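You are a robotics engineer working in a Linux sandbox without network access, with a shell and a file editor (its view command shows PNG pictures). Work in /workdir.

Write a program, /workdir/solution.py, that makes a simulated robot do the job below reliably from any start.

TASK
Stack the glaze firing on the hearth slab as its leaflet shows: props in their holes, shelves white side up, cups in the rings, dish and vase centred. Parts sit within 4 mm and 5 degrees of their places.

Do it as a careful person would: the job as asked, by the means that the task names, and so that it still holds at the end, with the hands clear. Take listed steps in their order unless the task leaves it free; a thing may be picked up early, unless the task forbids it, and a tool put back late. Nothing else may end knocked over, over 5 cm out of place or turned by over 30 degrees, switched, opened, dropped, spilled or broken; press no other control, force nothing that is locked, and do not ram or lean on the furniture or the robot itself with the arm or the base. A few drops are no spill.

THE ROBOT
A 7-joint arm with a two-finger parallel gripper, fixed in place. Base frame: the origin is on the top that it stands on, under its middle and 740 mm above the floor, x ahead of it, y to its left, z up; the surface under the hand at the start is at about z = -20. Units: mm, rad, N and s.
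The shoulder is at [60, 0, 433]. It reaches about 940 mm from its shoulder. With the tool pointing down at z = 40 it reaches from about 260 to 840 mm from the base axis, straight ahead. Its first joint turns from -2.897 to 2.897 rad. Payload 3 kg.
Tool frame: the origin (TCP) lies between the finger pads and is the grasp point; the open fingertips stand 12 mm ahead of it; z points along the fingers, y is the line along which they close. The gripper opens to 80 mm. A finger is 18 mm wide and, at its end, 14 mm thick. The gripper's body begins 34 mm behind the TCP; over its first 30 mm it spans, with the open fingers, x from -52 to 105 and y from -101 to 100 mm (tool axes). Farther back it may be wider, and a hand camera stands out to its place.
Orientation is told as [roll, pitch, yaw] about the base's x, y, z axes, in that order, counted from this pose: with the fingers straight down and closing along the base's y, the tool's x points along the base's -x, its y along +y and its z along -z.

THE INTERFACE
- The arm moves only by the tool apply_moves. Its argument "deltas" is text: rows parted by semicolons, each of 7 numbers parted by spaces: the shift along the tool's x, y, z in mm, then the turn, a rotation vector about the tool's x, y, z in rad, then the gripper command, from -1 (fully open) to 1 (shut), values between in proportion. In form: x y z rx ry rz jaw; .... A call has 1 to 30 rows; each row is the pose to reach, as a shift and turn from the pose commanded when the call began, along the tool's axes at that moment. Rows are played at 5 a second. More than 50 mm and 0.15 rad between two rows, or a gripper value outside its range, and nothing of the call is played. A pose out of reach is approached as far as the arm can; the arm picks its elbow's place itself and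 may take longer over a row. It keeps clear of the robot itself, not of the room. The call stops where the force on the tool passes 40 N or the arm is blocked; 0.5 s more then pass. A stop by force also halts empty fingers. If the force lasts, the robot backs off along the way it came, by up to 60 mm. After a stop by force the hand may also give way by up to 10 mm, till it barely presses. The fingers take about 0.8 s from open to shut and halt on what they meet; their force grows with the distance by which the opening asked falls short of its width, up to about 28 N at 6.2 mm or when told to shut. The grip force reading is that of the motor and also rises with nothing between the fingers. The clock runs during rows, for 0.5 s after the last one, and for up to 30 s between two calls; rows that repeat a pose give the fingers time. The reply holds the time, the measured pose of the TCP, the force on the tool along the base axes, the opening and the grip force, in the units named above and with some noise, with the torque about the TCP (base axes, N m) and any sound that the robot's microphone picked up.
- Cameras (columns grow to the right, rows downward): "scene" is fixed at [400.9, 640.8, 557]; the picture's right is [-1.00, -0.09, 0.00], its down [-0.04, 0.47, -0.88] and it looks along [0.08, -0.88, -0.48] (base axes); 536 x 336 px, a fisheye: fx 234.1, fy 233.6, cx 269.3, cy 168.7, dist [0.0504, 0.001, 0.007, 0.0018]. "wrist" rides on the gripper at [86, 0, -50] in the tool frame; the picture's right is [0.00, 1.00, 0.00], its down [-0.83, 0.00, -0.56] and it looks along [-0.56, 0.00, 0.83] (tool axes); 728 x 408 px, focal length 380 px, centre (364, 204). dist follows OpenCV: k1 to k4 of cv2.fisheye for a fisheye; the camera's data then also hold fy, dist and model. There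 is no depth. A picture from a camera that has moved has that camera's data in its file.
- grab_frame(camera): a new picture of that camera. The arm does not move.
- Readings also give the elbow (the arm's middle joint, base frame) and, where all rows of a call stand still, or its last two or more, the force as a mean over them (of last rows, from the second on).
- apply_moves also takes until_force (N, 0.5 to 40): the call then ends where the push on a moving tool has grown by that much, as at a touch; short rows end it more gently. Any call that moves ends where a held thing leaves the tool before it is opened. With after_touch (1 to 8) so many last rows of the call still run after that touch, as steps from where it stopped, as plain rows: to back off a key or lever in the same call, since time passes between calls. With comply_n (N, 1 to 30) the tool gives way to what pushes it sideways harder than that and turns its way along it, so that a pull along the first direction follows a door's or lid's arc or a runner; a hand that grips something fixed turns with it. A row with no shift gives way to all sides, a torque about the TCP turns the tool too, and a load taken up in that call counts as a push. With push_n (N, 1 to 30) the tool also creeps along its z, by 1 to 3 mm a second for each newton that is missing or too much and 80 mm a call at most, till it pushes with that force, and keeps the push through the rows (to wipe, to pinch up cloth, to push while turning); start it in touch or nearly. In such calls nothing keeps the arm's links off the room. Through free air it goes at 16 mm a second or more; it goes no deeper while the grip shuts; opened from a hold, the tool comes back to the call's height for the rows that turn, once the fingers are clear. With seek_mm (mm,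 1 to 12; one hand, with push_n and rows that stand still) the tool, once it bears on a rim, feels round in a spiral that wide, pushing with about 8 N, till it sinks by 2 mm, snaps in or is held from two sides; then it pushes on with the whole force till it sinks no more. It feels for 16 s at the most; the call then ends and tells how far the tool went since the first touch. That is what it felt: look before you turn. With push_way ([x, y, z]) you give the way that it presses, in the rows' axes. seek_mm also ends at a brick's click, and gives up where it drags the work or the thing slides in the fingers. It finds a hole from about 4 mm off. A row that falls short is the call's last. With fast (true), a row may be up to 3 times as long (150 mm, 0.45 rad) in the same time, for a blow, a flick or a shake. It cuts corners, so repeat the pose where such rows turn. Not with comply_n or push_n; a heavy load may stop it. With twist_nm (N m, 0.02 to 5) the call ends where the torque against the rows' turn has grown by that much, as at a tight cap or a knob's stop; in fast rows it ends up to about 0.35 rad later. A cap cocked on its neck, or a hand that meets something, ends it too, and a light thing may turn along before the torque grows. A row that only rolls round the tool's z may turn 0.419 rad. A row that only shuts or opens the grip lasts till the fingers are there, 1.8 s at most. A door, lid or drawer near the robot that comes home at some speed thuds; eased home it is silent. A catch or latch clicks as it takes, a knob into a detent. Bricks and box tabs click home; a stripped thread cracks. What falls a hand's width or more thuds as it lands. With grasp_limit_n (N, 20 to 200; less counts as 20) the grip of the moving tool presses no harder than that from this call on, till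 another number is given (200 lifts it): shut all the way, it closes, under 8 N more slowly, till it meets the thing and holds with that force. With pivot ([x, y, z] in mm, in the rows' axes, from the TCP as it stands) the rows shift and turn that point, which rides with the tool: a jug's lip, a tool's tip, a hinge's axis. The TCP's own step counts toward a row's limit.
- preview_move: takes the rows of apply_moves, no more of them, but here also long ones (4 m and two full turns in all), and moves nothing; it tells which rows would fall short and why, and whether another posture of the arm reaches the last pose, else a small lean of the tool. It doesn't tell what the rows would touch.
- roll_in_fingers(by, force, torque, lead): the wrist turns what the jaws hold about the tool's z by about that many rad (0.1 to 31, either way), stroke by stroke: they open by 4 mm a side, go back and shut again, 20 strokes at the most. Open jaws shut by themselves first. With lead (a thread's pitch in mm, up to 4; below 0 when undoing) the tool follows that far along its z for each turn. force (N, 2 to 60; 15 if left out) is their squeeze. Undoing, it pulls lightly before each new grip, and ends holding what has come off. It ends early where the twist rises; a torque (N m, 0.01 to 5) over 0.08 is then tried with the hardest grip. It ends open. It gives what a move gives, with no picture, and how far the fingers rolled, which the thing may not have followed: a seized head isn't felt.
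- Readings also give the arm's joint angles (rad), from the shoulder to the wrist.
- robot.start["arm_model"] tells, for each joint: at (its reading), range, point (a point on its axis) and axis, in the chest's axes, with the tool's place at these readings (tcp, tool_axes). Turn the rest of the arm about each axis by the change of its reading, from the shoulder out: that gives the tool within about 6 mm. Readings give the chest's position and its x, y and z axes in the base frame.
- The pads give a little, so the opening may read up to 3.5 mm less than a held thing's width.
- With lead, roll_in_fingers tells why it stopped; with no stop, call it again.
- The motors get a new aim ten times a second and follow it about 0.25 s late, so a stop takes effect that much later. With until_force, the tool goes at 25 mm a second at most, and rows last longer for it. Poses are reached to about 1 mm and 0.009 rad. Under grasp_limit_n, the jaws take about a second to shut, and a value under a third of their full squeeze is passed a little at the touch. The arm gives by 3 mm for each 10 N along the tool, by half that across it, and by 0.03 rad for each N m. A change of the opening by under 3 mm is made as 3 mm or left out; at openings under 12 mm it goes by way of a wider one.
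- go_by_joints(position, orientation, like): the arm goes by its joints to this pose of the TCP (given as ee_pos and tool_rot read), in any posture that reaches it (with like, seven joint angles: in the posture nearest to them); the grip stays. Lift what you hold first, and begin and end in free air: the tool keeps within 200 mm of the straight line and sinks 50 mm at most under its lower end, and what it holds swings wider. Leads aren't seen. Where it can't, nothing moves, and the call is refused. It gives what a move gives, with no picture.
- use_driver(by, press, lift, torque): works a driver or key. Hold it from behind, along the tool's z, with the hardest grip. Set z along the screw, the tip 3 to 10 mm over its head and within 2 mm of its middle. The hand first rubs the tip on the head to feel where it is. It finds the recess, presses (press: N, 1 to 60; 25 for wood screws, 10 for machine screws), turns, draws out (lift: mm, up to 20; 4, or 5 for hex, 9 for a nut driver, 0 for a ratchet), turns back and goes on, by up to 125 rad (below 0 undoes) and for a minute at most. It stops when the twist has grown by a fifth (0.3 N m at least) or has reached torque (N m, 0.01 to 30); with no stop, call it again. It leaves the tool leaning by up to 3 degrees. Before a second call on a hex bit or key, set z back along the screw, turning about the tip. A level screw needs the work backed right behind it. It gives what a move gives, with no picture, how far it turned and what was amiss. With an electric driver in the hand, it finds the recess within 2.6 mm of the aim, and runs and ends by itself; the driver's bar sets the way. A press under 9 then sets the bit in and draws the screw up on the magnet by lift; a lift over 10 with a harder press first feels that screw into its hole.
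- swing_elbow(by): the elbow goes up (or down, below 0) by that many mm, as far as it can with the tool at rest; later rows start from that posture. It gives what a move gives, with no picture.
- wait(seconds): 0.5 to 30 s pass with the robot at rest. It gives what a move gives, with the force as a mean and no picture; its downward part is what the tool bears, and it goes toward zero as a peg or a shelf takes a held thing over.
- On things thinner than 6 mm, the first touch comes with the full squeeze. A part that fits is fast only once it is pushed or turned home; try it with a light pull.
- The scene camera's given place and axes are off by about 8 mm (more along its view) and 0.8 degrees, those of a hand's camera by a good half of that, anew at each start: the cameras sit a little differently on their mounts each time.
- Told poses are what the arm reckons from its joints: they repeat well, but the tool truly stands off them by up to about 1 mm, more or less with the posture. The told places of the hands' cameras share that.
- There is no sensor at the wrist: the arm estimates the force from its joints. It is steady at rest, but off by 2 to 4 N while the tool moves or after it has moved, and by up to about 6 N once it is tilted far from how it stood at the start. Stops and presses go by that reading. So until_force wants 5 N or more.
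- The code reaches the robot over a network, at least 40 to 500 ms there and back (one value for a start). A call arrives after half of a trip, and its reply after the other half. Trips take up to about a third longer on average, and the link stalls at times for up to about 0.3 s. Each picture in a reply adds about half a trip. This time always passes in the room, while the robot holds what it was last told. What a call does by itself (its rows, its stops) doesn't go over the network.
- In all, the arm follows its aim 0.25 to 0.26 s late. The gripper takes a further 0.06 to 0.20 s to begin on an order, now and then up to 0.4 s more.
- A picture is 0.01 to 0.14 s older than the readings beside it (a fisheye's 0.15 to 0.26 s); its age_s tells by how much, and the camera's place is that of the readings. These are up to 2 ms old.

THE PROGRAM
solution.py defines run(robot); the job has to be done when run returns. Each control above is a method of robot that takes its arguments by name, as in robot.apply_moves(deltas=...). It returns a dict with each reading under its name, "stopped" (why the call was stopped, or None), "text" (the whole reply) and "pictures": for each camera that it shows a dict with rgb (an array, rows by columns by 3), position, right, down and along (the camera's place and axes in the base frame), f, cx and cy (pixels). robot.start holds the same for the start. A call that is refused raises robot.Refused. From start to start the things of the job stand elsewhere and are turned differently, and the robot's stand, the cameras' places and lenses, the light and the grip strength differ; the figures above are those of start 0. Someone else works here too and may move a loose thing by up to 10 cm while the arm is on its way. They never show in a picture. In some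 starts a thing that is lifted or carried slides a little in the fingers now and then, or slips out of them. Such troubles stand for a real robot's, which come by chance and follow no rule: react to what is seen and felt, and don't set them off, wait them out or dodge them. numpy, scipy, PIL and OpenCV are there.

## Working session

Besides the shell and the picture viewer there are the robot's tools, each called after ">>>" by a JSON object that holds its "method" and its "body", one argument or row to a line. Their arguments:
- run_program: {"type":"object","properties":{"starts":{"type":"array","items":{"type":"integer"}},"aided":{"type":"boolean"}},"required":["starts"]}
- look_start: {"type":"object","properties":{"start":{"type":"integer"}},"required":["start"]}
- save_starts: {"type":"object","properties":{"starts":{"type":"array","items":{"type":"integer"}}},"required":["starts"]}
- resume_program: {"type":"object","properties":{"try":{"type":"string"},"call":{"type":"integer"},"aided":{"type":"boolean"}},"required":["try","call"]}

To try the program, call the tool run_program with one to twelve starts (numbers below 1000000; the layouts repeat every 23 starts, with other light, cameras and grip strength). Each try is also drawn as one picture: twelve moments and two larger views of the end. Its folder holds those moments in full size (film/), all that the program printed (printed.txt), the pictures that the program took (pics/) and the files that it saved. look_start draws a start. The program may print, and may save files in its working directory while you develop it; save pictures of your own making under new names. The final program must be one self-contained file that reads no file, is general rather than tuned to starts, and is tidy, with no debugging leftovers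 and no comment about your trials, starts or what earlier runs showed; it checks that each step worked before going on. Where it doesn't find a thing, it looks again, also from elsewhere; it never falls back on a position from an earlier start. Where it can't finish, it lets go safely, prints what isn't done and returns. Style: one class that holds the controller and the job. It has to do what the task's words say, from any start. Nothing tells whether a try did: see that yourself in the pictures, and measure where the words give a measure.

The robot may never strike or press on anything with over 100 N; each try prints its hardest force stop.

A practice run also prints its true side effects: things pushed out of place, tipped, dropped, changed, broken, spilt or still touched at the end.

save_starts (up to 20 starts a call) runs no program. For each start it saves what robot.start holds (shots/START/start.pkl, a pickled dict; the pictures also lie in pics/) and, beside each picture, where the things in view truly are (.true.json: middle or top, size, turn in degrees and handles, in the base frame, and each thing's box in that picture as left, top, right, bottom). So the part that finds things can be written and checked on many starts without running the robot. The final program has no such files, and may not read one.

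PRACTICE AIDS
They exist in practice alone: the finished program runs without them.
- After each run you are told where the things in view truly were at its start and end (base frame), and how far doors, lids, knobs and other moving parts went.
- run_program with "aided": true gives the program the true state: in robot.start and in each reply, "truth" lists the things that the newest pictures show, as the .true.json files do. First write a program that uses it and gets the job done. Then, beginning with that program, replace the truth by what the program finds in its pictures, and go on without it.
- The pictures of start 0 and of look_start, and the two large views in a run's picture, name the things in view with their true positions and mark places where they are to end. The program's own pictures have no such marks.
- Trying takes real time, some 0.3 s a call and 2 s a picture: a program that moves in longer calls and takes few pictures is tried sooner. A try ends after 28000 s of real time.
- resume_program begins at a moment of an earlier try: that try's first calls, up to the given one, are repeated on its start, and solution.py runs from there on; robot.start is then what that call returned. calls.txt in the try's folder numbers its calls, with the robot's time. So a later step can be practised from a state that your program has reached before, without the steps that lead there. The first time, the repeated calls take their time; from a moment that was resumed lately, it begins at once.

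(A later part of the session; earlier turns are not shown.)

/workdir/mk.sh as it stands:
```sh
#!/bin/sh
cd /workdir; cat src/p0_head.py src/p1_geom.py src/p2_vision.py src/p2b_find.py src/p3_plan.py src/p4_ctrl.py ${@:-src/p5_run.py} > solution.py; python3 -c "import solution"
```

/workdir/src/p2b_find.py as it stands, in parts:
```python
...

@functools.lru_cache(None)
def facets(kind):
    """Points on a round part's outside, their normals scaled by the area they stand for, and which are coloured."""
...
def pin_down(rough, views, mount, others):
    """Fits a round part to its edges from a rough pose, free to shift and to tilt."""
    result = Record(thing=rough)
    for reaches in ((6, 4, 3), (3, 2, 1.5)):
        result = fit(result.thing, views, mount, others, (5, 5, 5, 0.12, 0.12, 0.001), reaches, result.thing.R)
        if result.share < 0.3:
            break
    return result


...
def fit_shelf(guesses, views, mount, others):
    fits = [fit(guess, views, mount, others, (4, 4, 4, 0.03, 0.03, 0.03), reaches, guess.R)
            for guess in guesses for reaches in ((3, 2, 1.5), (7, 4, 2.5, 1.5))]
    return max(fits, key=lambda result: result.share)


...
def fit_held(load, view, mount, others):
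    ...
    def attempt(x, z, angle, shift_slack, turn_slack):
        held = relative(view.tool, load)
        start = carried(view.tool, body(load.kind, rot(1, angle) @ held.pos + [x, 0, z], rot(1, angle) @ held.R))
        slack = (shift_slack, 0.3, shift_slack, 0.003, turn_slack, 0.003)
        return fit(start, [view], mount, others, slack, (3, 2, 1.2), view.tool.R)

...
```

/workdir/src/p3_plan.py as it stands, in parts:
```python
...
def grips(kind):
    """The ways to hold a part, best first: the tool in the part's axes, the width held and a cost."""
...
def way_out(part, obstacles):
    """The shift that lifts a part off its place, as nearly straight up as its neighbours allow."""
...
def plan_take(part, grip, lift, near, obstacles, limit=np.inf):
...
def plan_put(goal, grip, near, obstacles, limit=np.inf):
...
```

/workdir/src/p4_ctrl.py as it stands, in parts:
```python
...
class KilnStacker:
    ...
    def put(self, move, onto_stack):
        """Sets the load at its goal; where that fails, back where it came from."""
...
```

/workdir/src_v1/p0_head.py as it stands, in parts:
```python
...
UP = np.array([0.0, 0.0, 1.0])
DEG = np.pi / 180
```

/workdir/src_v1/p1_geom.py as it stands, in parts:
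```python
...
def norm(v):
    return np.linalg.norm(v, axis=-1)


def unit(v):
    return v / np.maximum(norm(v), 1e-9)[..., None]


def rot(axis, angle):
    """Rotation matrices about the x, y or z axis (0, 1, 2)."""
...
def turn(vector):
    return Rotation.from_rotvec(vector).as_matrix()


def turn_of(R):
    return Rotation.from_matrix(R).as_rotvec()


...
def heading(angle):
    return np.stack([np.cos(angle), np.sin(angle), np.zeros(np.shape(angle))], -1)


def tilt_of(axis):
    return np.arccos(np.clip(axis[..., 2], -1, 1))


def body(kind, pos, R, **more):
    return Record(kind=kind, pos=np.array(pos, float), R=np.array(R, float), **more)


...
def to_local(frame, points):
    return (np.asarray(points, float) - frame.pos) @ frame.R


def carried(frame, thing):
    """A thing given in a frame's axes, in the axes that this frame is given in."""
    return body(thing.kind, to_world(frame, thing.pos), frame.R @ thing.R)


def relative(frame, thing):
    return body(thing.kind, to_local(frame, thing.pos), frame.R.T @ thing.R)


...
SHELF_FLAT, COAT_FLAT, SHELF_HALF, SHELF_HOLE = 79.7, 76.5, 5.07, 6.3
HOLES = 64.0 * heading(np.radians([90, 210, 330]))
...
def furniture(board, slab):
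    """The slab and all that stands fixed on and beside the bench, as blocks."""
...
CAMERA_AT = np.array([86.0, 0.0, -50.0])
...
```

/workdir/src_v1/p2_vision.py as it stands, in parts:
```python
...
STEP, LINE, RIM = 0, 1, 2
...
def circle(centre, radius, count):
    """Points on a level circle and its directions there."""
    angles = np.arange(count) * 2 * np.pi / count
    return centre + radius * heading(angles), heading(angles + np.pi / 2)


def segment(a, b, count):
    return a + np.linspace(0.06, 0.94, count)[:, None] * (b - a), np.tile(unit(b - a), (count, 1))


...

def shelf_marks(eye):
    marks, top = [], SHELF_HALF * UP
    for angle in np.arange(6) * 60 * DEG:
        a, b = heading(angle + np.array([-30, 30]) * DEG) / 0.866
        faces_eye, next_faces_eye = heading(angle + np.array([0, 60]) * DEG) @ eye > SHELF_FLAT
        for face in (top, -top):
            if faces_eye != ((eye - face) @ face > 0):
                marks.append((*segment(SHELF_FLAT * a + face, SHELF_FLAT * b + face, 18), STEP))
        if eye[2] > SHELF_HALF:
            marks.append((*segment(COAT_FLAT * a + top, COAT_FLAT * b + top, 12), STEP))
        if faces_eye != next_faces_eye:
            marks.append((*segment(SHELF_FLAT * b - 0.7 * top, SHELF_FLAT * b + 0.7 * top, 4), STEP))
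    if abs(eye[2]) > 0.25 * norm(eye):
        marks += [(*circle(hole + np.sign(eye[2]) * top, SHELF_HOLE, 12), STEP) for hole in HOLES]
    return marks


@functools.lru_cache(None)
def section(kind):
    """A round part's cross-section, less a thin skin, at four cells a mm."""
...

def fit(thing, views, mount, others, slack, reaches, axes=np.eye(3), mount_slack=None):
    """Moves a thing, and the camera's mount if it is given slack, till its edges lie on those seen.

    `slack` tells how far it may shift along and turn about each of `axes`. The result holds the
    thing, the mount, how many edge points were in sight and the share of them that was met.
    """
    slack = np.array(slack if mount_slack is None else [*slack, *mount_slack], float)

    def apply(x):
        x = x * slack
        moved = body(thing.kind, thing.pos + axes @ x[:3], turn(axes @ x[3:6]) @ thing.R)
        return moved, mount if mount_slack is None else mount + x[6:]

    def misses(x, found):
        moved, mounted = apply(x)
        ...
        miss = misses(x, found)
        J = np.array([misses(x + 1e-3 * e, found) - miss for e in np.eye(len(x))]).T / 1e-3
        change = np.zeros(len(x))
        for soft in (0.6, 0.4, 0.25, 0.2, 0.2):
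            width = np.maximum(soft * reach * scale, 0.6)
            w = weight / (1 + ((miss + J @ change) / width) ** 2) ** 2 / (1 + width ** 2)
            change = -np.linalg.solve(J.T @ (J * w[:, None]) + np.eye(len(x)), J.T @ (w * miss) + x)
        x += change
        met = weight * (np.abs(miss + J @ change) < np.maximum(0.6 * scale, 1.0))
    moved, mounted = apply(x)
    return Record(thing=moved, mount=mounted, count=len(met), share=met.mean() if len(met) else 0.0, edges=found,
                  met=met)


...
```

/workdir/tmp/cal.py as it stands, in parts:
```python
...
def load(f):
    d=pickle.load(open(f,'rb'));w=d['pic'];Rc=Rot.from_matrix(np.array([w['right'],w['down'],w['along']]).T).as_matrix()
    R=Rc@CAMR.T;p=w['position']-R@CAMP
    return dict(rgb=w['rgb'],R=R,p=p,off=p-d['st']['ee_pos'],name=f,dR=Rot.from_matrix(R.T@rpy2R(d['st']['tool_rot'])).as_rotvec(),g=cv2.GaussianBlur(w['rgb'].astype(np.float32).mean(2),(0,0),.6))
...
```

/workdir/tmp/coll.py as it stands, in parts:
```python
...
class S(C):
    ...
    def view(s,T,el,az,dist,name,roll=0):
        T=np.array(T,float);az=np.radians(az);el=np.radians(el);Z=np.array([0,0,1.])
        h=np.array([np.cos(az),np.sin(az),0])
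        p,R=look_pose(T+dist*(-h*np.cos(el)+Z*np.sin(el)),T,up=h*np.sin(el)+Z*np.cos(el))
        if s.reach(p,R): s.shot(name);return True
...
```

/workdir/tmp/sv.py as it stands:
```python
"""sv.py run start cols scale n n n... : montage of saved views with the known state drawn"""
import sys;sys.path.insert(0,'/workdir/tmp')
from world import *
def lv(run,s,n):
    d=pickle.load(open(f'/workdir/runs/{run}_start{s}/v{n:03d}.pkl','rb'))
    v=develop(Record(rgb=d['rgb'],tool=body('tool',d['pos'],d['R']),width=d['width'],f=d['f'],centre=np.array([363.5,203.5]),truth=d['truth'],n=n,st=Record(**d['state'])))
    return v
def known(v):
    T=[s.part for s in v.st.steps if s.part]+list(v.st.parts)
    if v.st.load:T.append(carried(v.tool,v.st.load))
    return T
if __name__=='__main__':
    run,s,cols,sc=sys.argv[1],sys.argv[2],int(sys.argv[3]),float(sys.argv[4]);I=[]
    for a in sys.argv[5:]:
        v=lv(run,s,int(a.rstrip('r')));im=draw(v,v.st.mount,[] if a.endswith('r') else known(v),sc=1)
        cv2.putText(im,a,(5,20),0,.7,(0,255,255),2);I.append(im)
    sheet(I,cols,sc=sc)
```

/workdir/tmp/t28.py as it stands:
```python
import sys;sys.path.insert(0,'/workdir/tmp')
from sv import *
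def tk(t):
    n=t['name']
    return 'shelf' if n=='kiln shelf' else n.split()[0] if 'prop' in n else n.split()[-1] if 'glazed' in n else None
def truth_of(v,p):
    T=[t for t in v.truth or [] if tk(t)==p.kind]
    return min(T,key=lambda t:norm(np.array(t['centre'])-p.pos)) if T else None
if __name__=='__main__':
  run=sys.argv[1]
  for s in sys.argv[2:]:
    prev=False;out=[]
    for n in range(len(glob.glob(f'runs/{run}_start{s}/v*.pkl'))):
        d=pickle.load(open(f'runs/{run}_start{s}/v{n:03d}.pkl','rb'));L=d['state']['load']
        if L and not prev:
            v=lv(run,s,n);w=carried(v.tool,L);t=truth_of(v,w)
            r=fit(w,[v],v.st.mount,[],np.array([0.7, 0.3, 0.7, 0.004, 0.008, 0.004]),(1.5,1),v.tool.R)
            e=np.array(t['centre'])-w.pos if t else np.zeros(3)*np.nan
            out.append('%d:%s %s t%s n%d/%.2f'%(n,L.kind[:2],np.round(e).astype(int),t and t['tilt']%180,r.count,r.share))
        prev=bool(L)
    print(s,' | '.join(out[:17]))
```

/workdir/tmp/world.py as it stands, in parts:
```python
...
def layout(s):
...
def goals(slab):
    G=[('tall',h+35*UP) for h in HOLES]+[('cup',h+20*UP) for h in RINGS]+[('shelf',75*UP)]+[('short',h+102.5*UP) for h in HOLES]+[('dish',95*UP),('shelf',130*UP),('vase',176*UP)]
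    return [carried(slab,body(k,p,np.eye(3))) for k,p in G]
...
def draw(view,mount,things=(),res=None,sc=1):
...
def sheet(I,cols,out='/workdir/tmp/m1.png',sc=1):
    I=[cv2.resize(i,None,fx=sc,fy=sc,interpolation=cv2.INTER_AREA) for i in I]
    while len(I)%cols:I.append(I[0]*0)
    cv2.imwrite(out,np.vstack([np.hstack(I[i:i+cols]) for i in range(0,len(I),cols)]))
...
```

View /workdir/tmp/m1.png

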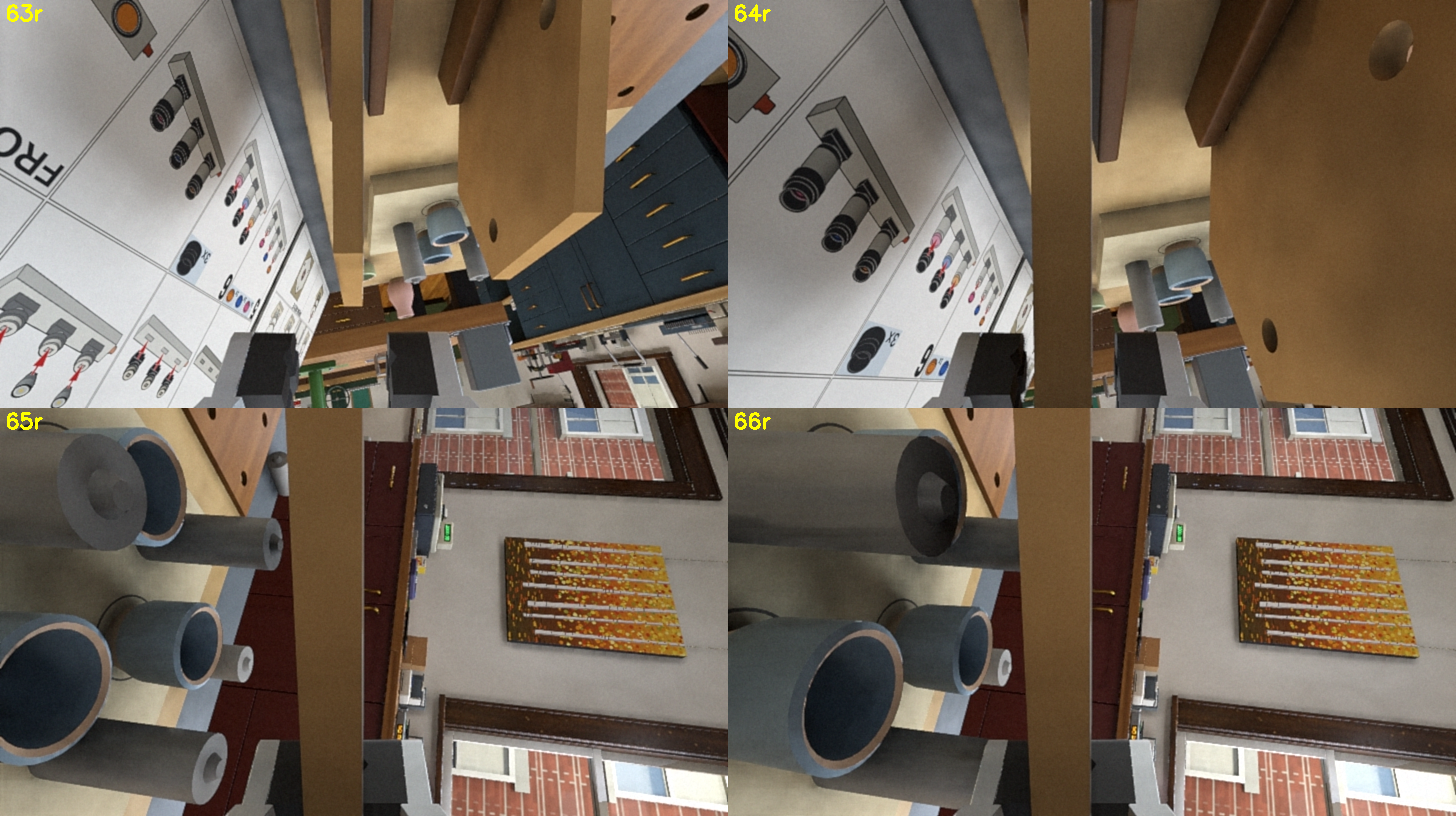

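```bash
cd /workdir; export OMP_NUM_THREADS=1; cat > tmp/t33.py <<'E'
from world import *
q0=np.array([0.6,0.4,0,2.0,0,0.7,0.6])
corners = SHELF_FLAT / 0.866 * heading(np.arange(30, 360, 60) * DEG)
def info(g):
    rays=to_local(g.tool,corners)-CAMERA_AT;a=np.degrees(np.arctan2(-rays[:,0],rays[:,2]));i=np.argmin(norm(rays))
    return np.degrees(np.arctan2(g.tool.pos[1],g.tool.pos[0]))%360,a[i]
G=grips('shelf')
print([('%.0f'%info(g)[0],'%.0f'%info(g)[1],'%.1f'%g.cost) for g in G])
for s in map(int,sys.argv[1:]):
    b,sl,P=layout(s);Gs=goals(sl);F=[body(*f) for f in pickle.load(open(f'/workdir/tmp/found{s}.pkl','rb'))]
    F+=[p for p in P if not any(norm(p.pos-f.pos)<10 for f in F)]
    rest=[p for p in F if p.kind not in('tall','cup')];out=[]
    for part in [p for p in rest if p.kind=='shelf']:
        obs=furniture(b,sl)+Gs[:6]+[p for p in rest if p is not part];lift=way_out(part,obs);o=[]
        for g in G:
            take=plan_take(part,g,lift,q0,obs,14);put=take and plan_put(Gs[6],g,take.q,obs,14)
            if put:o.append('%.0f/%.0f:t%.1f p%.1f tip%.0f'%(*info(g),take.cost,put.cost,tilt_of(put.part.R[:,2])/DEG))
        print(s,'y%.0f'%to_local(b,part.pos)[1],' | '.join(o),flush=True)
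E
(python3 tmp/t33.py 0 1 2 3 4 5 6 7 8 9 10 11 > tmp/a.txt & python3 tmp/t33.py 12 13 14 15 16 17 18 19 20 21 22 > tmp/b.txt; wait); cat tmp/a.txt; tail -n +2 tmp/b.txt
```

```text
[('165', '25', '0.2'), ('172', '39', '0.4'), ('180', '55', '0.7'), ('180', '55', '0.7'), ('135', '25', '0.9'), ('128', '39', '1.1'), ('158', '73', '1.6'), ('158', '13', '1.6'), ('165', '71', '1.7'), ('150', '5', '1.8'), ('150', '5', '1.8'), ('172', '66', '1.9'), ('143', '12', '2.1'), ('143', '73', '2.1'), ('135', '71', '2.4'), ('128', '66', '2.6')]
0 y48 128/39:t2.5 p5.6 tip11 | 128/66:t2.5 p5.3 tip11
0 y133 165/25:t0.3 p4.5 tip9 | 172/39:t0.3 p4.9 tip9 | 180/55:t0.4 p4.1 tip9 | 158/73:t0.8 p3.5 tip9 | 158/13:t0.3 p3.7 tip11 | 165/71:t0.8 p3.8 tip9 | 150/5:t0.8 p3.1 tip9 | 150/5:t0.3 p3.5 tip9 | 172/66:t0.6 p4.1 tip9 | 143/12:t0.8 p3.9 tip11 | 143/73:t0.3 p4.3 tip11
1 y48 
1 y133 180/55:t0.4 p4.1 tip9 | 158/73:t0.8 p4.9 tip11 | 158/13:t0.3 p3.7 tip11 | 150/5:t0.8 p5.3 tip11 | 150/5:t0.3 p3.7 tip9 | 172/66:t0.6 p4.1 tip9 | 143/73:t0.3 p4.3 tip11
2 y48 
2 y133 158/73:t0.9 p3.6 tip9 | 158/13:t0.3 p3.7 tip11 | 165/71:t0.7 p3.9 tip9 | 150/5:t0.8 p3.2 tip9 | 150/5:t0.3 p3.7 tip9 | 172/66:t0.5 p4.7 tip11 | 143/12:t0.8 p3.9 tip11
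3 y48 
3 y133 180/55:t0.4 p4.1 tip9 | 158/73:t0.8 p3.5 tip9 | 158/13:t0.3 p3.7 tip11 | 165/71:t0.9 p3.9 tip9 | 150/5:t0.8 p3.1 tip9 | 150/5:t0.3 p3.7 tip9 | 172/66:t0.6 p4.1 tip9 | 143/12:t0.8 p3.9 tip11 | 143/73:t0.3 p4.3 tip11
4 y48 
4 y133 180/55:t0.4 p4.1 tip9 | 158/73:t0.8 p3.5 tip9 | 158/13:t0.3 p3.7 tip11 | 165/71:t0.9 p3.9 tip9 | 150/5:t0.8 p3.1 tip9 | 150/5:t0.3 p3.7 tip9 | 172/66:t0.6 p4.1 tip9 | 143/12:t0.8 p3.9 tip11 | 143/73:t0.3 p4.3 tip11
5 y48 
5 y133 165/25:t0.3 p4.4 tip9 | 172/39:t0.3 p4.9 tip9 | 180/55:t0.3 p5.2 tip9 | 158/73:t0.8 p3.5 tip9 | 158/13:t0.3 p3.9 tip9 | 165/71:t0.9 p3.8 tip9 | 150/5:t0.8 p3.2 tip9 | 150/5:t0.3 p3.4 tip9 | 143/12:t0.8 p3.9 tip11 | 143/73:t0.3 p4.1 tip11
6 y48 
6 y133 165/25:t0.3 p4.1 tip9 | 172/39:t0.3 p4.6 tip9 | 180/55:t0.7 p4.1 tip9 | 180/55:t0.3 p4.9 tip9 | 158/73:t0.9 p3.6 tip9 | 158/13:t0.3 p3.8 tip9 | 165/71:t0.9 p3.7 tip9 | 150/5:t0.9 p3.1 tip9 | 150/5:t0.3 p3.2 tip9 | 172/66:t0.9 p4.0 tip9 | 143/12:t0.9 p3.9 tip11 | 143/73:t0.3 p3.9 tip11
7 y48 
7 y133 180/55:t0.3 p5.0 tip11 | 158/73:t0.9 p3.6 tip9 | 158/13:t0.3 p3.7 tip11 | 165/71:t0.8 p3.9 tip9 | 150/5:t0.8 p3.2 tip9 | 150/5:t0.3 p3.7 tip9 | 172/66:t0.5 p4.1 tip9 | 143/12:t0.8 p4.0 tip11 | 143/73:t0.3 p4.8 tip11
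8 y48 
8 y133 165/25:t0.3 p4.4 tip9 | 172/39:t0.3 p4.8 tip9 | 180/55:t0.5 p4.1 tip9 | 180/55:t0.3 p5.1 tip9 | 158/73:t0.8 p3.5 tip9 | 158/13:t0.3 p3.9 tip9 | 165/71:t0.9 p3.8 tip9 | 150/5:t0.8 p3.2 tip9 | 150/5:t0.3 p3.4 tip9 | 172/66:t0.8 p4.1 tip9 | 143/12:t0.8 p3.9 tip11 | 143/73:t0.3 p4.1 tip11
9 y48 
9 y133 180/55:t0.4 p4.1 tip9 | 158/73:t0.8 p3.5 tip9 | 158/13:t0.3 p3.7 tip11 | 165/71:t0.9 p3.9 tip9 | 150/5:t0.8 p3.1 tip9 | 150/5:t0.3 p3.7 tip9 | 172/66:t0.6 p4.1 tip9 | 143/12:t0.8 p3.9 tip11 | 143/73:t0.3 p4.3 tip11
10 y48 
10 y133 158/73:t0.9 p3.6 tip9 | 158/13:t0.3 p3.7 tip11 | 165/71:t0.7 p3.9 tip9 | 150/5:t0.8 p3.2 tip9 | 150/5:t0.3 p3.7 tip9 | 172/66:t0.5 p4.7 tip11 | 143/12:t0.8 p3.9 tip11
11 y48 
11 y133 180/55:t0.4 p4.1 tip9 | 158/73:t0.9 p3.5 tip9 | 165/71:t0.9 p3.9 tip9 | 150/5:t0.9 p3.1 tip9 | 150/5:t0.3 p3.7 tip9 | 172/66:t0.6 p4.1 tip9 | 143/12:t0.9 p4.0 tip11 | 143/73:t0.3 p4.5 tip11
12 y48 128/39:t2.5 p5.6 tip11 | 128/66:t2.5 p5.3 tip11
12 y133 165/25:t0.3 p4.5 tip9 | 172/39:t0.3 p4.9 tip9 | 180/55:t0.4 p4.1 tip9 | 158/73:t0.8 p4.9 tip11 | 158/13:t0.3 p3.7 tip11 | 150/5:t0.8 p5.3 tip11 | 150/5:t0.3 p3.7 tip9 | 172/66:t0.6 p4.1 tip9
13 y48 
13 y133 180/55:t0.4 p4.1 tip9 | 158/73:t0.8 p3.5 tip9 | 158/13:t0.3 p3.7 tip11 | 165/71:t0.9 p3.9 tip9 | 150/5:t0.8 p3.1 tip9 | 150/5:t0.3 p3.7 tip9 | 172/66:t0.6 p4.1 tip9 | 143/12:t0.8 p3.9 tip11 | 143/73:t0.3 p4.3 tip11
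14 y48 128/39:t2.5 p5.6 tip11 | 128/66:t2.5 p5.3 tip11
14 y133 165/25:t0.3 p4.5 tip9 | 172/39:t0.3 p4.9 tip9 | 180/55:t0.4 p4.1 tip9 | 158/73:t0.8 p3.5 tip9 | 158/13:t0.3 p3.7 tip11 | 165/71:t0.8 p3.8 tip9 | 150/5:t0.8 p3.1 tip9 | 150/5:t0.3 p3.5 tip9 | 172/66:t0.6 p4.1 tip9 | 143/12:t0.8 p3.9 tip11 | 143/73:t0.3 p4.3 tip11
15 y48 128/39:t2.5 p5.6 tip11 | 128/66:t2.5 p5.3 tip11
15 y133 165/25:t0.3 p4.5 tip9 | 172/39:t0.3 p4.9 tip9 | 158/73:t0.8 p3.5 tip9 | 158/13:t0.3 p4.1 tip9 | 165/71:t0.8 p3.8 tip9 | 150/5:t0.8 p3.1 tip9 | 150/5:t0.3 p3.5 tip9 | 172/66:t0.6 p5.3 tip11 | 143/12:t0.8 p3.9 tip11 | 143/73:t0.3 p4.3 tip11
16 y48 
16 y133 158/73:t1.0 p5.4 tip11 | 158/13:t0.3 p3.9 tip11 | 150/5:t0.9 p5.3 tip11 | 150/5:t0.3 p3.7 tip9 | 172/66:t0.5 p4.7 tip11
17 y48 
17 y133 180/55:t0.4 p4.1 tip9 | 158/73:t0.8 p3.5 tip9 | 158/13:t0.3 p3.7 tip11 | 165/71:t0.9 p3.9 tip9 | 150/5:t0.8 p3.1 tip9 | 150/5:t0.3 p3.7 tip9 | 172/66:t0.6 p4.1 tip9 | 143/12:t0.8 p3.9 tip11 | 143/73:t0.3 p4.3 tip11
18 y48 128/39:t2.5 p5.6 tip11 | 128/66:t2.5 p5.3 tip11
18 y133 165/25:t0.3 p4.5 tip9 | 172/39:t0.3 p4.9 tip9 | 180/55:t0.4 p4.1 tip9 | 158/73:t0.8 p3.5 tip9 | 158/13:t0.3 p3.7 tip11 | 165/71:t0.8 p3.8 tip9 | 150/5:t0.8 p3.1 tip9 | 150/5:t0.3 p3.5 tip9 | 172/66:t0.6 p4.1 tip9 | 143/12:t0.8 p3.9 tip11 | 143/73:t0.3 p4.3 tip11
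19 y48 
19 y133 180/55:t0.4 p4.1 tip9 | 158/73:t0.8 p3.5 tip9 | 158/13:t0.3 p3.7 tip11 | 165/71:t0.9 p3.9 tip9 | 150/5:t0.8 p3.1 tip9 | 150/5:t0.3 p3.7 tip9 | 172/66:t0.6 p4.1 tip9 | 143/12:t0.8 p3.9 tip11 | 143/73:t0.3 p4.3 tip11
20 y48 
20 y133 165/25:t0.3 p4.4 tip9 | 172/39:t0.3 p4.8 tip9 | 180/55:t0.5 p4.1 tip9 | 180/55:t0.3 p5.1 tip9 | 158/13:t0.3 p3.9 tip9 | 165/71:t0.9 p3.8 tip9 | 150/5:t0.8 p5.3 tip11 | 150/5:t0.3 p3.7 tip9 | 172/66:t0.8 p4.1 tip9
21 y48 
21 y133 180/55:t0.4 p4.1 tip9 | 158/73:t0.8 p3.5 tip9 | 158/13:t0.3 p3.7 tip11 | 165/71:t0.9 p3.9 tip9 | 150/5:t0.8 p3.1 tip9 | 150/5:t0.3 p3.7 tip9 | 172/66:t0.6 p4.1 tip9 | 143/12:t0.8 p3.9 tip11 | 143/73:t0.3 p4.3 tip11
22 y48 
22 y133 180/55:t0.3 p5.0 tip11 | 158/73:t0.9 p3.6 tip9 | 158/13:t0.3 p3.7 tip11 | 165/71:t0.8 p3.9 tip9 | 150/5:t0.8 p3.2 tip9 | 150/5:t0.3 p3.7 tip9 | 172/66:t0.5 p4.1 tip9 | 143/12:t0.8 p4.0 tip11 | 143/73:t0.3 p4.7 tip9
```

```bash
cd /workdir; export OMP_NUM_THREADS=1; cp -r src src_v2; python3 - <<'E'
import re
p='src/p2_vision.py';s=open(p).read()
old=s[s.index("def shelf_marks(eye):"):s.index("@functools.lru_cache(None)\ndef section")]
new='''def shelf_marks(eye):
    """A shelf's contour, coat and holes as seen from a point; from close by its edge, also its creases."""
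    marks, top, close = [], SHELF_HALF * UP, norm(eye) < 170 and abs(eye[2]) < 12
    for angle in np.arange(6) * 60 * DEG:
        a, b = heading(angle + np.array([-30, 30]) * DEG) / 0.866
        faces_eye, next_faces_eye = heading(angle + np.array([0, 60]) * DEG) @ eye > SHELF_FLAT
        for face in (top, -top):
            if faces_eye if close else faces_eye != ((eye - face) @ face > 0):
                marks.append((*segment(SHELF_FLAT * a + face, SHELF_FLAT * b + face, 70 if close else 18), STEP))
        if eye[2] > SHELF_HALF and not close:
            marks.append((*segment(COAT_FLAT * a + top, COAT_FLAT * b + top, 12), STEP))
        if faces_eye != next_faces_eye or (close and faces_eye):
            marks.append((*segment(SHELF_FLAT * b - 0.7 * top, SHELF_FLAT * b + 0.7 * top, 10 if close else 4), STEP))
    if abs(eye[2]) > 0.25 * norm(eye):
        marks += [(*circle(hole + np.sign(eye[2]) * top, SHELF_HOLE, 12), STEP) for hole in HOLES]
    return marks


'''
s=s.replace(old,new)
s=s.replace("def fit(thing, views, mount, others, slack, reaches, axes=np.eye(3), mount_slack=None):","def fit(thing, views, mount, others, slack, reaches, frame=None, mount_slack=None):")
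s=s.replace("""    `slack` tells how far it may shift along and turn about each of `axes`. The result holds the
    thing, the mount, how many edge points were in sight and the share of them that was met.
    \"\"\"
""","""    `slack` tells how far it may shift along and turn about each axis of `frame` (the base's axes through its
    middle, if none is given). The result holds the thing, the mount, how many edge points were in sight and
    the share of them that was met.
    \"\"\"
    frame = frame or body("frame", thing.pos, np.eye(3))
    local = relative(frame, thing)
""")
s=s.replace("""        moved = body(thing.kind, thing.pos + axes @ x[:3], turn(axes @ x[3:6]) @ thing.R)
""","""        moved = carried(frame, carried(body("change", x[:3], turn(x[3:6])), local))
""")
s=s.replace("np.maximum(0.6 * scale, 1.0))","np.maximum(min(0.6, 0.5 * reach) * scale, 1.0))")
open(p,'w').write(s)
p='src/p2b_find.py';s=open(p).read()
s=s.replace("reaches, result.thing.R)","reaches, result.thing)").replace("reaches, guess.R)","reaches, guess)").replace("(3, 2, 1.2), view.tool.R)","(3, 2, 1.2), body(\"frame\", start.pos, view.tool.R))")
open(p,'w').write(s)
E
grep -n "fit(" src/*.py | cut -c1-170
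cat > tmp/t34.py <<'E'
import sys;sys.path.insert(0,'/workdir/tmp')
from t28 import *
def held_views(run,s):
    L0=None;last=None
    for f in sorted(glob.glob(f'runs/{run}_start{s}/v*.pkl')):
        d=pickle.load(open(f,'rb'));L=d['state']['load'];n=int(f[-7:-4])
        if not L: L0=None;last=d;continue
        if L.kind!='shelf': continue
        if L0 is None: L0=L;down=-last['R'][2]
        yield lv(run,s,n),L0,down
def fit_shelf_held(load,view,mount,others,down):
    down=unit(down*[1,0,1]);frame=carried(view.tool,body('frame',np.zeros(3),np.column_stack([np.cross([0,1,0],down),[0,1,0],down])))
    local=relative(frame,load);R=[]
    for slide,angle in itertools.product((0,6,12,18),(0,0.15,-0.15)):
        start=carried(frame,carried(body('c',[0,0,slide],rot(1,angle)),local))
        r=fit(start,[view],mount,others,(2,0.5,8,0.01,0.1,0.01),(4,2.5,1.5,0.8,0.4,0.4),frame);r.k=(slide,angle);R.append(r)
    return max(R,key=lambda r:r.share-0.002*r.k[0]-0.1*abs(r.k[1])),R
if __name__=='__main__':
  for a in sys.argv[1:]:
    run,s=a.split('/')
    for v,L,down in held_views(run,s):
        w=carried(v.tool,L);t=truth_of(v,w)
        if not t: continue
        k=v.st;oth=furniture(k.board,k.slab)+[x.part for x in k.steps if x.part]+k.parts
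        r,R=fit_shelf_held(w,v,k.mount,oth,down);c=np.array(t['centre'])
        ang=turn_of(relative(v.tool,r.thing).R@L.R.T)/DEG
        print(a,v.n,'my%.1f'%k.mount[1],'true',np.round((c-w.pos)@v.tool.R,1),'err',np.round((r.thing.pos-c)@v.tool.R,1),'turn',ang.round(1),'n%d s%.2f'%(r.count,r.share),r.k,'yawerr %.0f'%((np.degrees(np.arctan2(r.thing.R[1,0],r.thing.R[0,0]))-t['yaw']+15)%30-15),'s0 %.2f'%R[0].share)
E
python3 tmp/t34.py 017/{25,27,28,29,31,33,34,35,37,38,45} 016/1 016/3 016/7 016/9 2>&1 | cut -c1-170
```

```text
src/p2_vision.py:180:def fit(thing, views, mount, others, slack, reaches, frame=None, mount_slack=None):
src/p2_vision.py:251:    fits = [fit(body("slab", best[1], rot(2, best[2] + third * 120 * DEG)), [view], mount, [],
src/p2b_find.py:144:        result = fit(result.thing, views, mount, others, (5, 5, 5, 0.12, 0.12, 0.001), reaches, result.thing)
src/p2b_find.py:158:def best_fit(guesses, views, mount, others, *kinds):
src/p2b_find.py:215:            result = best_fit(guesses, [sight.view for sight in near], mount, scenery + found, *kinds)
src/p2b_find.py:234:    fits = [fit(guess, views, mount, others, (4, 4, 4, 0.03, 0.03, 0.03), reaches, guess)
src/p2b_find.py:277:        return fit(start, [view], mount, others, slack, (3, 2, 1.2), body("frame", start.pos, view.tool.R))
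src/p4_ctrl.py:211:            rough = fit(slab, close, self.mount, [], (10, 10, 0.05, 0.001, 0.001, 0.003), (12, 8, 5, 3),
src/p4_ctrl.py:215:            fine = fit(rough.thing, close + views, rough.mount, self.parts, (10, 10, 0.05, 0.001, 0.001, 0.03),
src/p4_ctrl.py:229:        return fit(thing, views, self.mount, others, slack, (4, 2.5, 1.5))
src/p4_ctrl.py:252:        result = max((fit(guess, views, self.mount, others, (8, 8, 0.05, 0.001, 0.001, 0.06), (12, 8, 4, 2.5, 1.5))
src/p4_ctrl.py:265:            result = best_fit([part], views, self.mount, others, part.kind)
017/25 65 my2.9 true [2.6 0.2 1.2] err [-0.9 -0.2 -2.6] turn [ 0.2  1.3 -0.2] n112 s1.00 (6, 0) yawerr -0 s0 0.91
017/25 66 my2.9 true [2.5 0.1 0.8] err [-0.7 -0.2 -2.2] turn [ 0.2  1.3 -0.2] n112 s1.00 (6, 0) yawerr -0 s0 0.91
017/25 94 my2.9 true [-0.   0.2 -0.6] err [-0.3 -0.2  0.7] turn [ 0.2  0.2 -0.1] n152 s0.99 (0, 0) yawerr 0 s0 0.99
017/25 95 my2.9 true [-0.5  0.3 -1.2] err [ 0.3 -0.3  1.3] turn [ 0.2  0.3 -0.1] n150 s1.00 (0, 0) yawerr 0 s0 1.00
017/27 67 my-2.2 true [-0.   0.3  0.8] err [-1.3 -0.6 -1. ] turn [ 0.  -0.6 -0.4] n116 s0.98 (0, 0) yawerr -1 s0 0.98
017/27 68 my-2.2 true [0.4 0.1 1. ] err [-1.6 -0.5 -1.2] turn [ 0.1 -0.6 -0.4] n116 s0.99 (0, 0) yawerr -0 s0 0.99
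017/27 96 my-2.2 true [ 0.2 -0.2  0.2] err [ 0.4 -0.4  0.3] turn [ 0.3  0.4 -0.1] n125 s0.99 (0, 0) yawerr 0 s0 0.99
017/27 97 my-2.2 true [-0.1 -0.2  0.3] err [ 0.8 -0.2  0.5] turn [ 0.3  0.5 -0.2] n126 s0.99 (0, 0) yawerr 1 s0 0.99
017/28 61 my-3.3 true [-4.   0.3  0.2] err [1.9 0.5 2.3] turn [-0.1 -1.4 -0.4] n148 s0.97 (0, 0) yawerr -1 s0 0.97
017/28 62 my-3.3 true [-3.7  0.4  0.5] err [0.6 0.2 0.9] turn [ 0.  -2.3 -0.3] n152 s0.93 (0, 0) yawerr -0 s0 0.93
017/28 125 my-3.3 true [-2.9  1.1  0.1] err [ 1.3 -0.4  1.3] turn [-0.6 -0.6 -0.3] n146 s0.97 (0, -0.15) yawerr -0 s0 0.89
017/28 126 my-3.3 true [-2.2  0.4 -0. ] err [0.4 0.3 1.3] turn [-0.6 -0.7 -0.3] n146 s0.98 (0, -0.15) yawerr -0 s0 0.91
017/29 66 my-2.3 true [-1.6 -0.   1.2] err [ 0.2 -0.1 -0.7] turn [ 0.1 -1.4  0. ] n160 s1.00 (0, 0) yawerr 1 s0 1.00
017/29 67 my-2.3 true [-1.   0.4  1. ] err [-0.2 -0.3 -0.5] turn [ 0.  -1.3 -0. ] n160 s0.99 (0, 0) yawerr 1 s0 0.99
017/29 95 my-2.3 true [-5.4  0.4 13.8] err [-0.3 -0.  -0.5] turn [-0.3 -1.7  0.1] n184 s0.98 (0, 0) yawerr 0 s0 0.98
017/29 96 my-2.3 true [-5.1  0.2 14.5] err [-0.5  0.2 -1.2] turn [-0.4 -1.7  0.1] n184 s0.98 (0, -0.15) yawerr 1 s0 0.77
017/29 97 my-2.3 true [-5.3 -0.2 14.2] err [-0.4  0.6 -1. ] turn [-0.3 -1.8  0.1] n184 s0.97 (0, 0) yawerr 1 s0 0.97
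017/29 98 my-2.3 true [-4.4  0.6 14.1] err [-1.1 -0.2 -0.7] turn [-0.3 -1.6  0.1] n184 s0.98 (0, -0.15) yawerr 1 s0 0.81
017/29 99 my-2.3 true [-4.8 -0.1 13.8] err [-0.9  0.5 -0.6] turn [-0.3 -1.7  0.1] n184 s0.98 (0, -0.15) yawerr 1 s0 0.96
017/29 100 my-2.3 true [-5.2 -0.2 14.4] err [-0.5  0.7 -1.1] turn [-0.4 -1.7  0.1] n184 s0.98 (0, -0.15) yawerr 1 s0 0.76
017/29 101 my-2.3 true [-4.6 -0.4 13.9] err [-1.1  0.8 -0.8] turn [-0.3 -1.8  0.1] n184 s0.98 (0, 0) yawerr -0 s0 0.98
017/29 102 my-2.3 true [-5.2  0.5 14.4] err [-0.4 -0.  -1.1] turn [-0.3 -1.7  0.1] n184 s0.99 (0, -0.15) yawerr 1 s0 0.76
017/29 103 my-2.3 true [-5.4 -0.7 13.6] err [-0.8  0.9 -1.4] turn [-0.2 -2.5  0. ] n186 s0.91 (0, 0) yawerr 9 s0 0.91
017/31 60 my-3.5 true [-0.9 -0.5 -0.2] err [1.  0.9 0.5] turn [-0.1  0.4 -0.3] n136 s0.96 (0, 0) yawerr 0 s0 0.96
017/31 61 my-3.5 true [-0.9 -0.2 -0.1] err [0.6 0.5 0. ] turn [-0.1  0.  -0.2] n136 s0.96 (0, 0) yawerr 0 s0 0.96
017/31 89 my-3.5 true [-0.6 -0.3  0.2] err [ 0.2  0.7 -0.1] turn [-0.3  0.1 -0.1] n142 s0.98 (0, 0) yawerr 0 s0 0.98
017/31 90 my-3.5 true [-0.  -0.1  0.4] err [-0.3  0.7 -0.2] turn [-0.3  0.2 -0.1] n142 s0.97 (0, 0) yawerr -0 s0 0.97
017/33 65 my5.0 true [13.4  0.8 -0.5] err [-1.2 -0.6 -1.7] turn [ 0.4 10.4 -0.1] n104 s0.98 (0, 0) yawerr 1 s0 0.98
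017/33 66 my5.0 true [13.7  0.5 -0.3] err [-1.9 -0.2 -2. ] turn [ 0.4 10.1 -0.1] n104 s0.97 (0, 0) yawerr 1 s0 0.97
017/34 70 my-5.3 true [-1.1  0.1  0.9] err [ 0.8 -0.5 -1.5] turn [ 0.  -0.3 -0.3] n118 s1.00 (0, 0) yawerr 0 s0 1.00
017/34 71 my-5.3 true [-1.1  0.   1. ] err [ 2.9 -1.1 -3.9] turn [ 0.9  4.  -0.8] n101 s0.84 (0, 0.15) yawerr 4 s0 0.82
017/34 100 my-5.3 true [-0.5 -0.2  0.5] err [ 0.4 -0.3 -1.4] turn [ 0.1 -0.2 -0.3] n120 s0.98 (6, 0) yawerr -0 s0 0.84
017/34 101 my-5.3 true [0.2 0.7 0.7] err [-0.5 -1.1 -1.8] turn [ 0.1 -0.4 -0.3] n119 s0.99 (0, 0) yawerr -0 s0 0.99
017/35 63 my-1.3 true [ 0.1 -0.5  0.2] err [ 0.   0.7 -0.7] turn [-0.2  0.1 -0.1] n169 s0.95 (0, 0) yawerr 1 s0 0.95
017/35 64 my-1.3 true [-0.1  0.1  0.7] err [ 0.4  0.2 -0.9] turn [-0.3  0.3 -0.2] n168 s0.98 (0, 0) yawerr 0 s0 0.98
017/35 95 my-1.3 true [0.2 0.6 0.9] err [-1.9 -0.7 -2.2] turn [ 0.3 -1.4  0. ] n144 s0.96 (0, 0) yawerr -2 s0 0.96
017/35 96 my-1.3 true [-0.4  1.   0.6] err [-1.3 -1.  -2. ] turn [ 0.3 -1.5 -0. ] n144 s0.99 (0, 0) yawerr -1 s0 0.99
017/37 60 my1.4 true [-0.3 -0.   0. ] err [-0.2  0.   0.6] turn [-0.2 -0.   0. ] n144 s0.98 (0, 0) yawerr 1 s0 0.98
017/37 61 my1.4 true [-0.8  0.2  0.6] err [ 0.2 -0.2 -0.1] turn [-0.2 -0.1 -0. ] n144 s1.00 (0, 0) yawerr 0 s0 1.00
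017/37 93 my1.4 true [ 0.  -0.4 -0.7] err [-0.6  0.   0.9] turn [ 0.4  0.1 -0.1] n142 s0.99 (0, 0) yawerr -0 s0 0.99
017/37 94 my1.4 true [-0.1 -0.1  0.1] err [-0.2 -0.3  0.2] turn [ 0.4  0.2 -0.1] n142 s0.99 (0, 0) yawerr 0 s0 0.99
017/38 61 my-2.9 true [-1.5 -0.8 -0.2] err [1.6 1.3 0.5] turn [-0.2  0.5 -0.4] n175 s0.93 (6, 0.15) yawerr -1 s0 0.87
017/38 62 my-2.9 true [-1.8 -0.8 -0.2] err [ 1.   1.1 -1.6] turn [-0.3 -0.6 -0.2] n176 s0.89 (12, 0) yawerr 1 s0 0.86
017/38 94 my-2.9 true [ 0.2 -0.4  0.5] err [ 0.4  0.3 -1. ] turn [ 0.3  0.5 -0.2] n170 s0.96 (0, 0) yawerr 1 s0 0.96
017/38 95 my-2.9 true [-0.2  0.4 -0.1] err [ 0.7 -0.6 -0.4] turn [ 0.3  0.5 -0.2] n171 s0.91 (0, 0) yawerr 0 s0 0.91
017/45 60 my-1.8 true [15.  -0.4  7.8] err [-5.7  0.4 -2.8] turn [ 0.2  5.6 -0.2] n124 s0.98 (0, 0) yawerr 1 s0 0.98
017/45 61 my-1.8 true [15.3  0.1  7.9] err [-5.7 -0.2 -2.9] turn [ 0.2  5.8 -0.2] n124 s1.00 (0, 0) yawerr 1 s0 1.00
016/1 109 my3.6 true [-0.1  0.7 -0.5] err [-0.4 -0.9 -0.8] turn [ 0.3 -0.1 -0.1] n82 s0.94 (12, 0.15) yawerr -0 s0 0.84
016/1 110 my3.6 true [-0.1  0.2 -0.7] err [-1.1 -0.7 -0.2] turn [ 0.6 -1.4 -0.2] n92 s0.88 (0, -0.15) yawerr -1 s0 0.77
016/1 141 my3.6 true [1.  0.5 2.5] err [ 0.8 -0.7 -1.6] turn [ 0.1  0.1 -0.3] n102 s0.98 (0, 0) yawerr 0 s0 0.98
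016/1 142 my3.6 true [1.  0.9 2. ] err [ 1.  -1.4 -1.1] turn [ 0.2  0.2 -0.2] n102 s0.99 (0, 0) yawerr 1 s0 0.99
016/3 57 my-1.2 true [ 1.4  0.2 -0.4] err [-1.5 -0.4 -0.2] turn [ 0.4 -0.1  0. ] n138 s0.99 (0, 0) yawerr -0 s0 0.99
016/3 58 my-1.2 true [ 1.6 -0.5  0.6] err [-1.9  0.4 -1.2] turn [ 0.3 -0.2 -0. ] n138 s0.98 (0, 0) yawerr -0 s0 0.98
016/7 56 my2.4 true [1.3 0.7 0.2] err [-0.2 -0.5 -1.1] turn [0.1 1.2 0. ] n100 s1.00 (0, -0.15) yawerr 0 s0 0.98
016/7 57 my2.4 true [0.9 0.6 0.2] err [ 0.1 -0.5 -1.1] turn [0.1 1.1 0. ] n100 s0.99 (0, -0.15) yawerr 0 s0 0.97
016/9 56 my0.9 true [-1.8  1.5  0.7] err [-0.  -1.3 -1.6] turn [ 0.3 -0.1 -0.1] n150 s0.96 (0, 0) yawerr -0 s0 0.96
016/9 57 my0.9 true [-1.6  0.9  0.5] err [-0.1 -0.9 -1.5] turn [ 0.4 -0.1 -0.1] n149 s0.96 (0, 0) yawerr -0 s0 0.96
```

```bash
cd /workdir; export OMP_NUM_THREADS=1; cat > tmp/t35.py <<'E'
from t34 import *
I=[]
for a in sys.argv[1:]:
    run,s,n=a.split('/')
    for v,L,down in held_views(run,s):
        if v.n!=int(n): continue
        w=carried(v.tool,L);k=v.st;oth=furniture(k.board,k.slab)+[x.part for x in k.steps if x.part]+k.parts
        r,R=fit_shelf_held(w,v,k.mount,oth,down)
        im=draw(v,k.mount,[r.thing],r,sc=2)[:,560:900];cv2.putText(im,a,(5,20),0,.7,(0,255,255),2);I.append(im)
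sheet(I,5)
E
python3 tmp/t35.py 017/25/65 017/35/95 017/28/61 017/34/71 017/38/62
```

```text
(no output)
```

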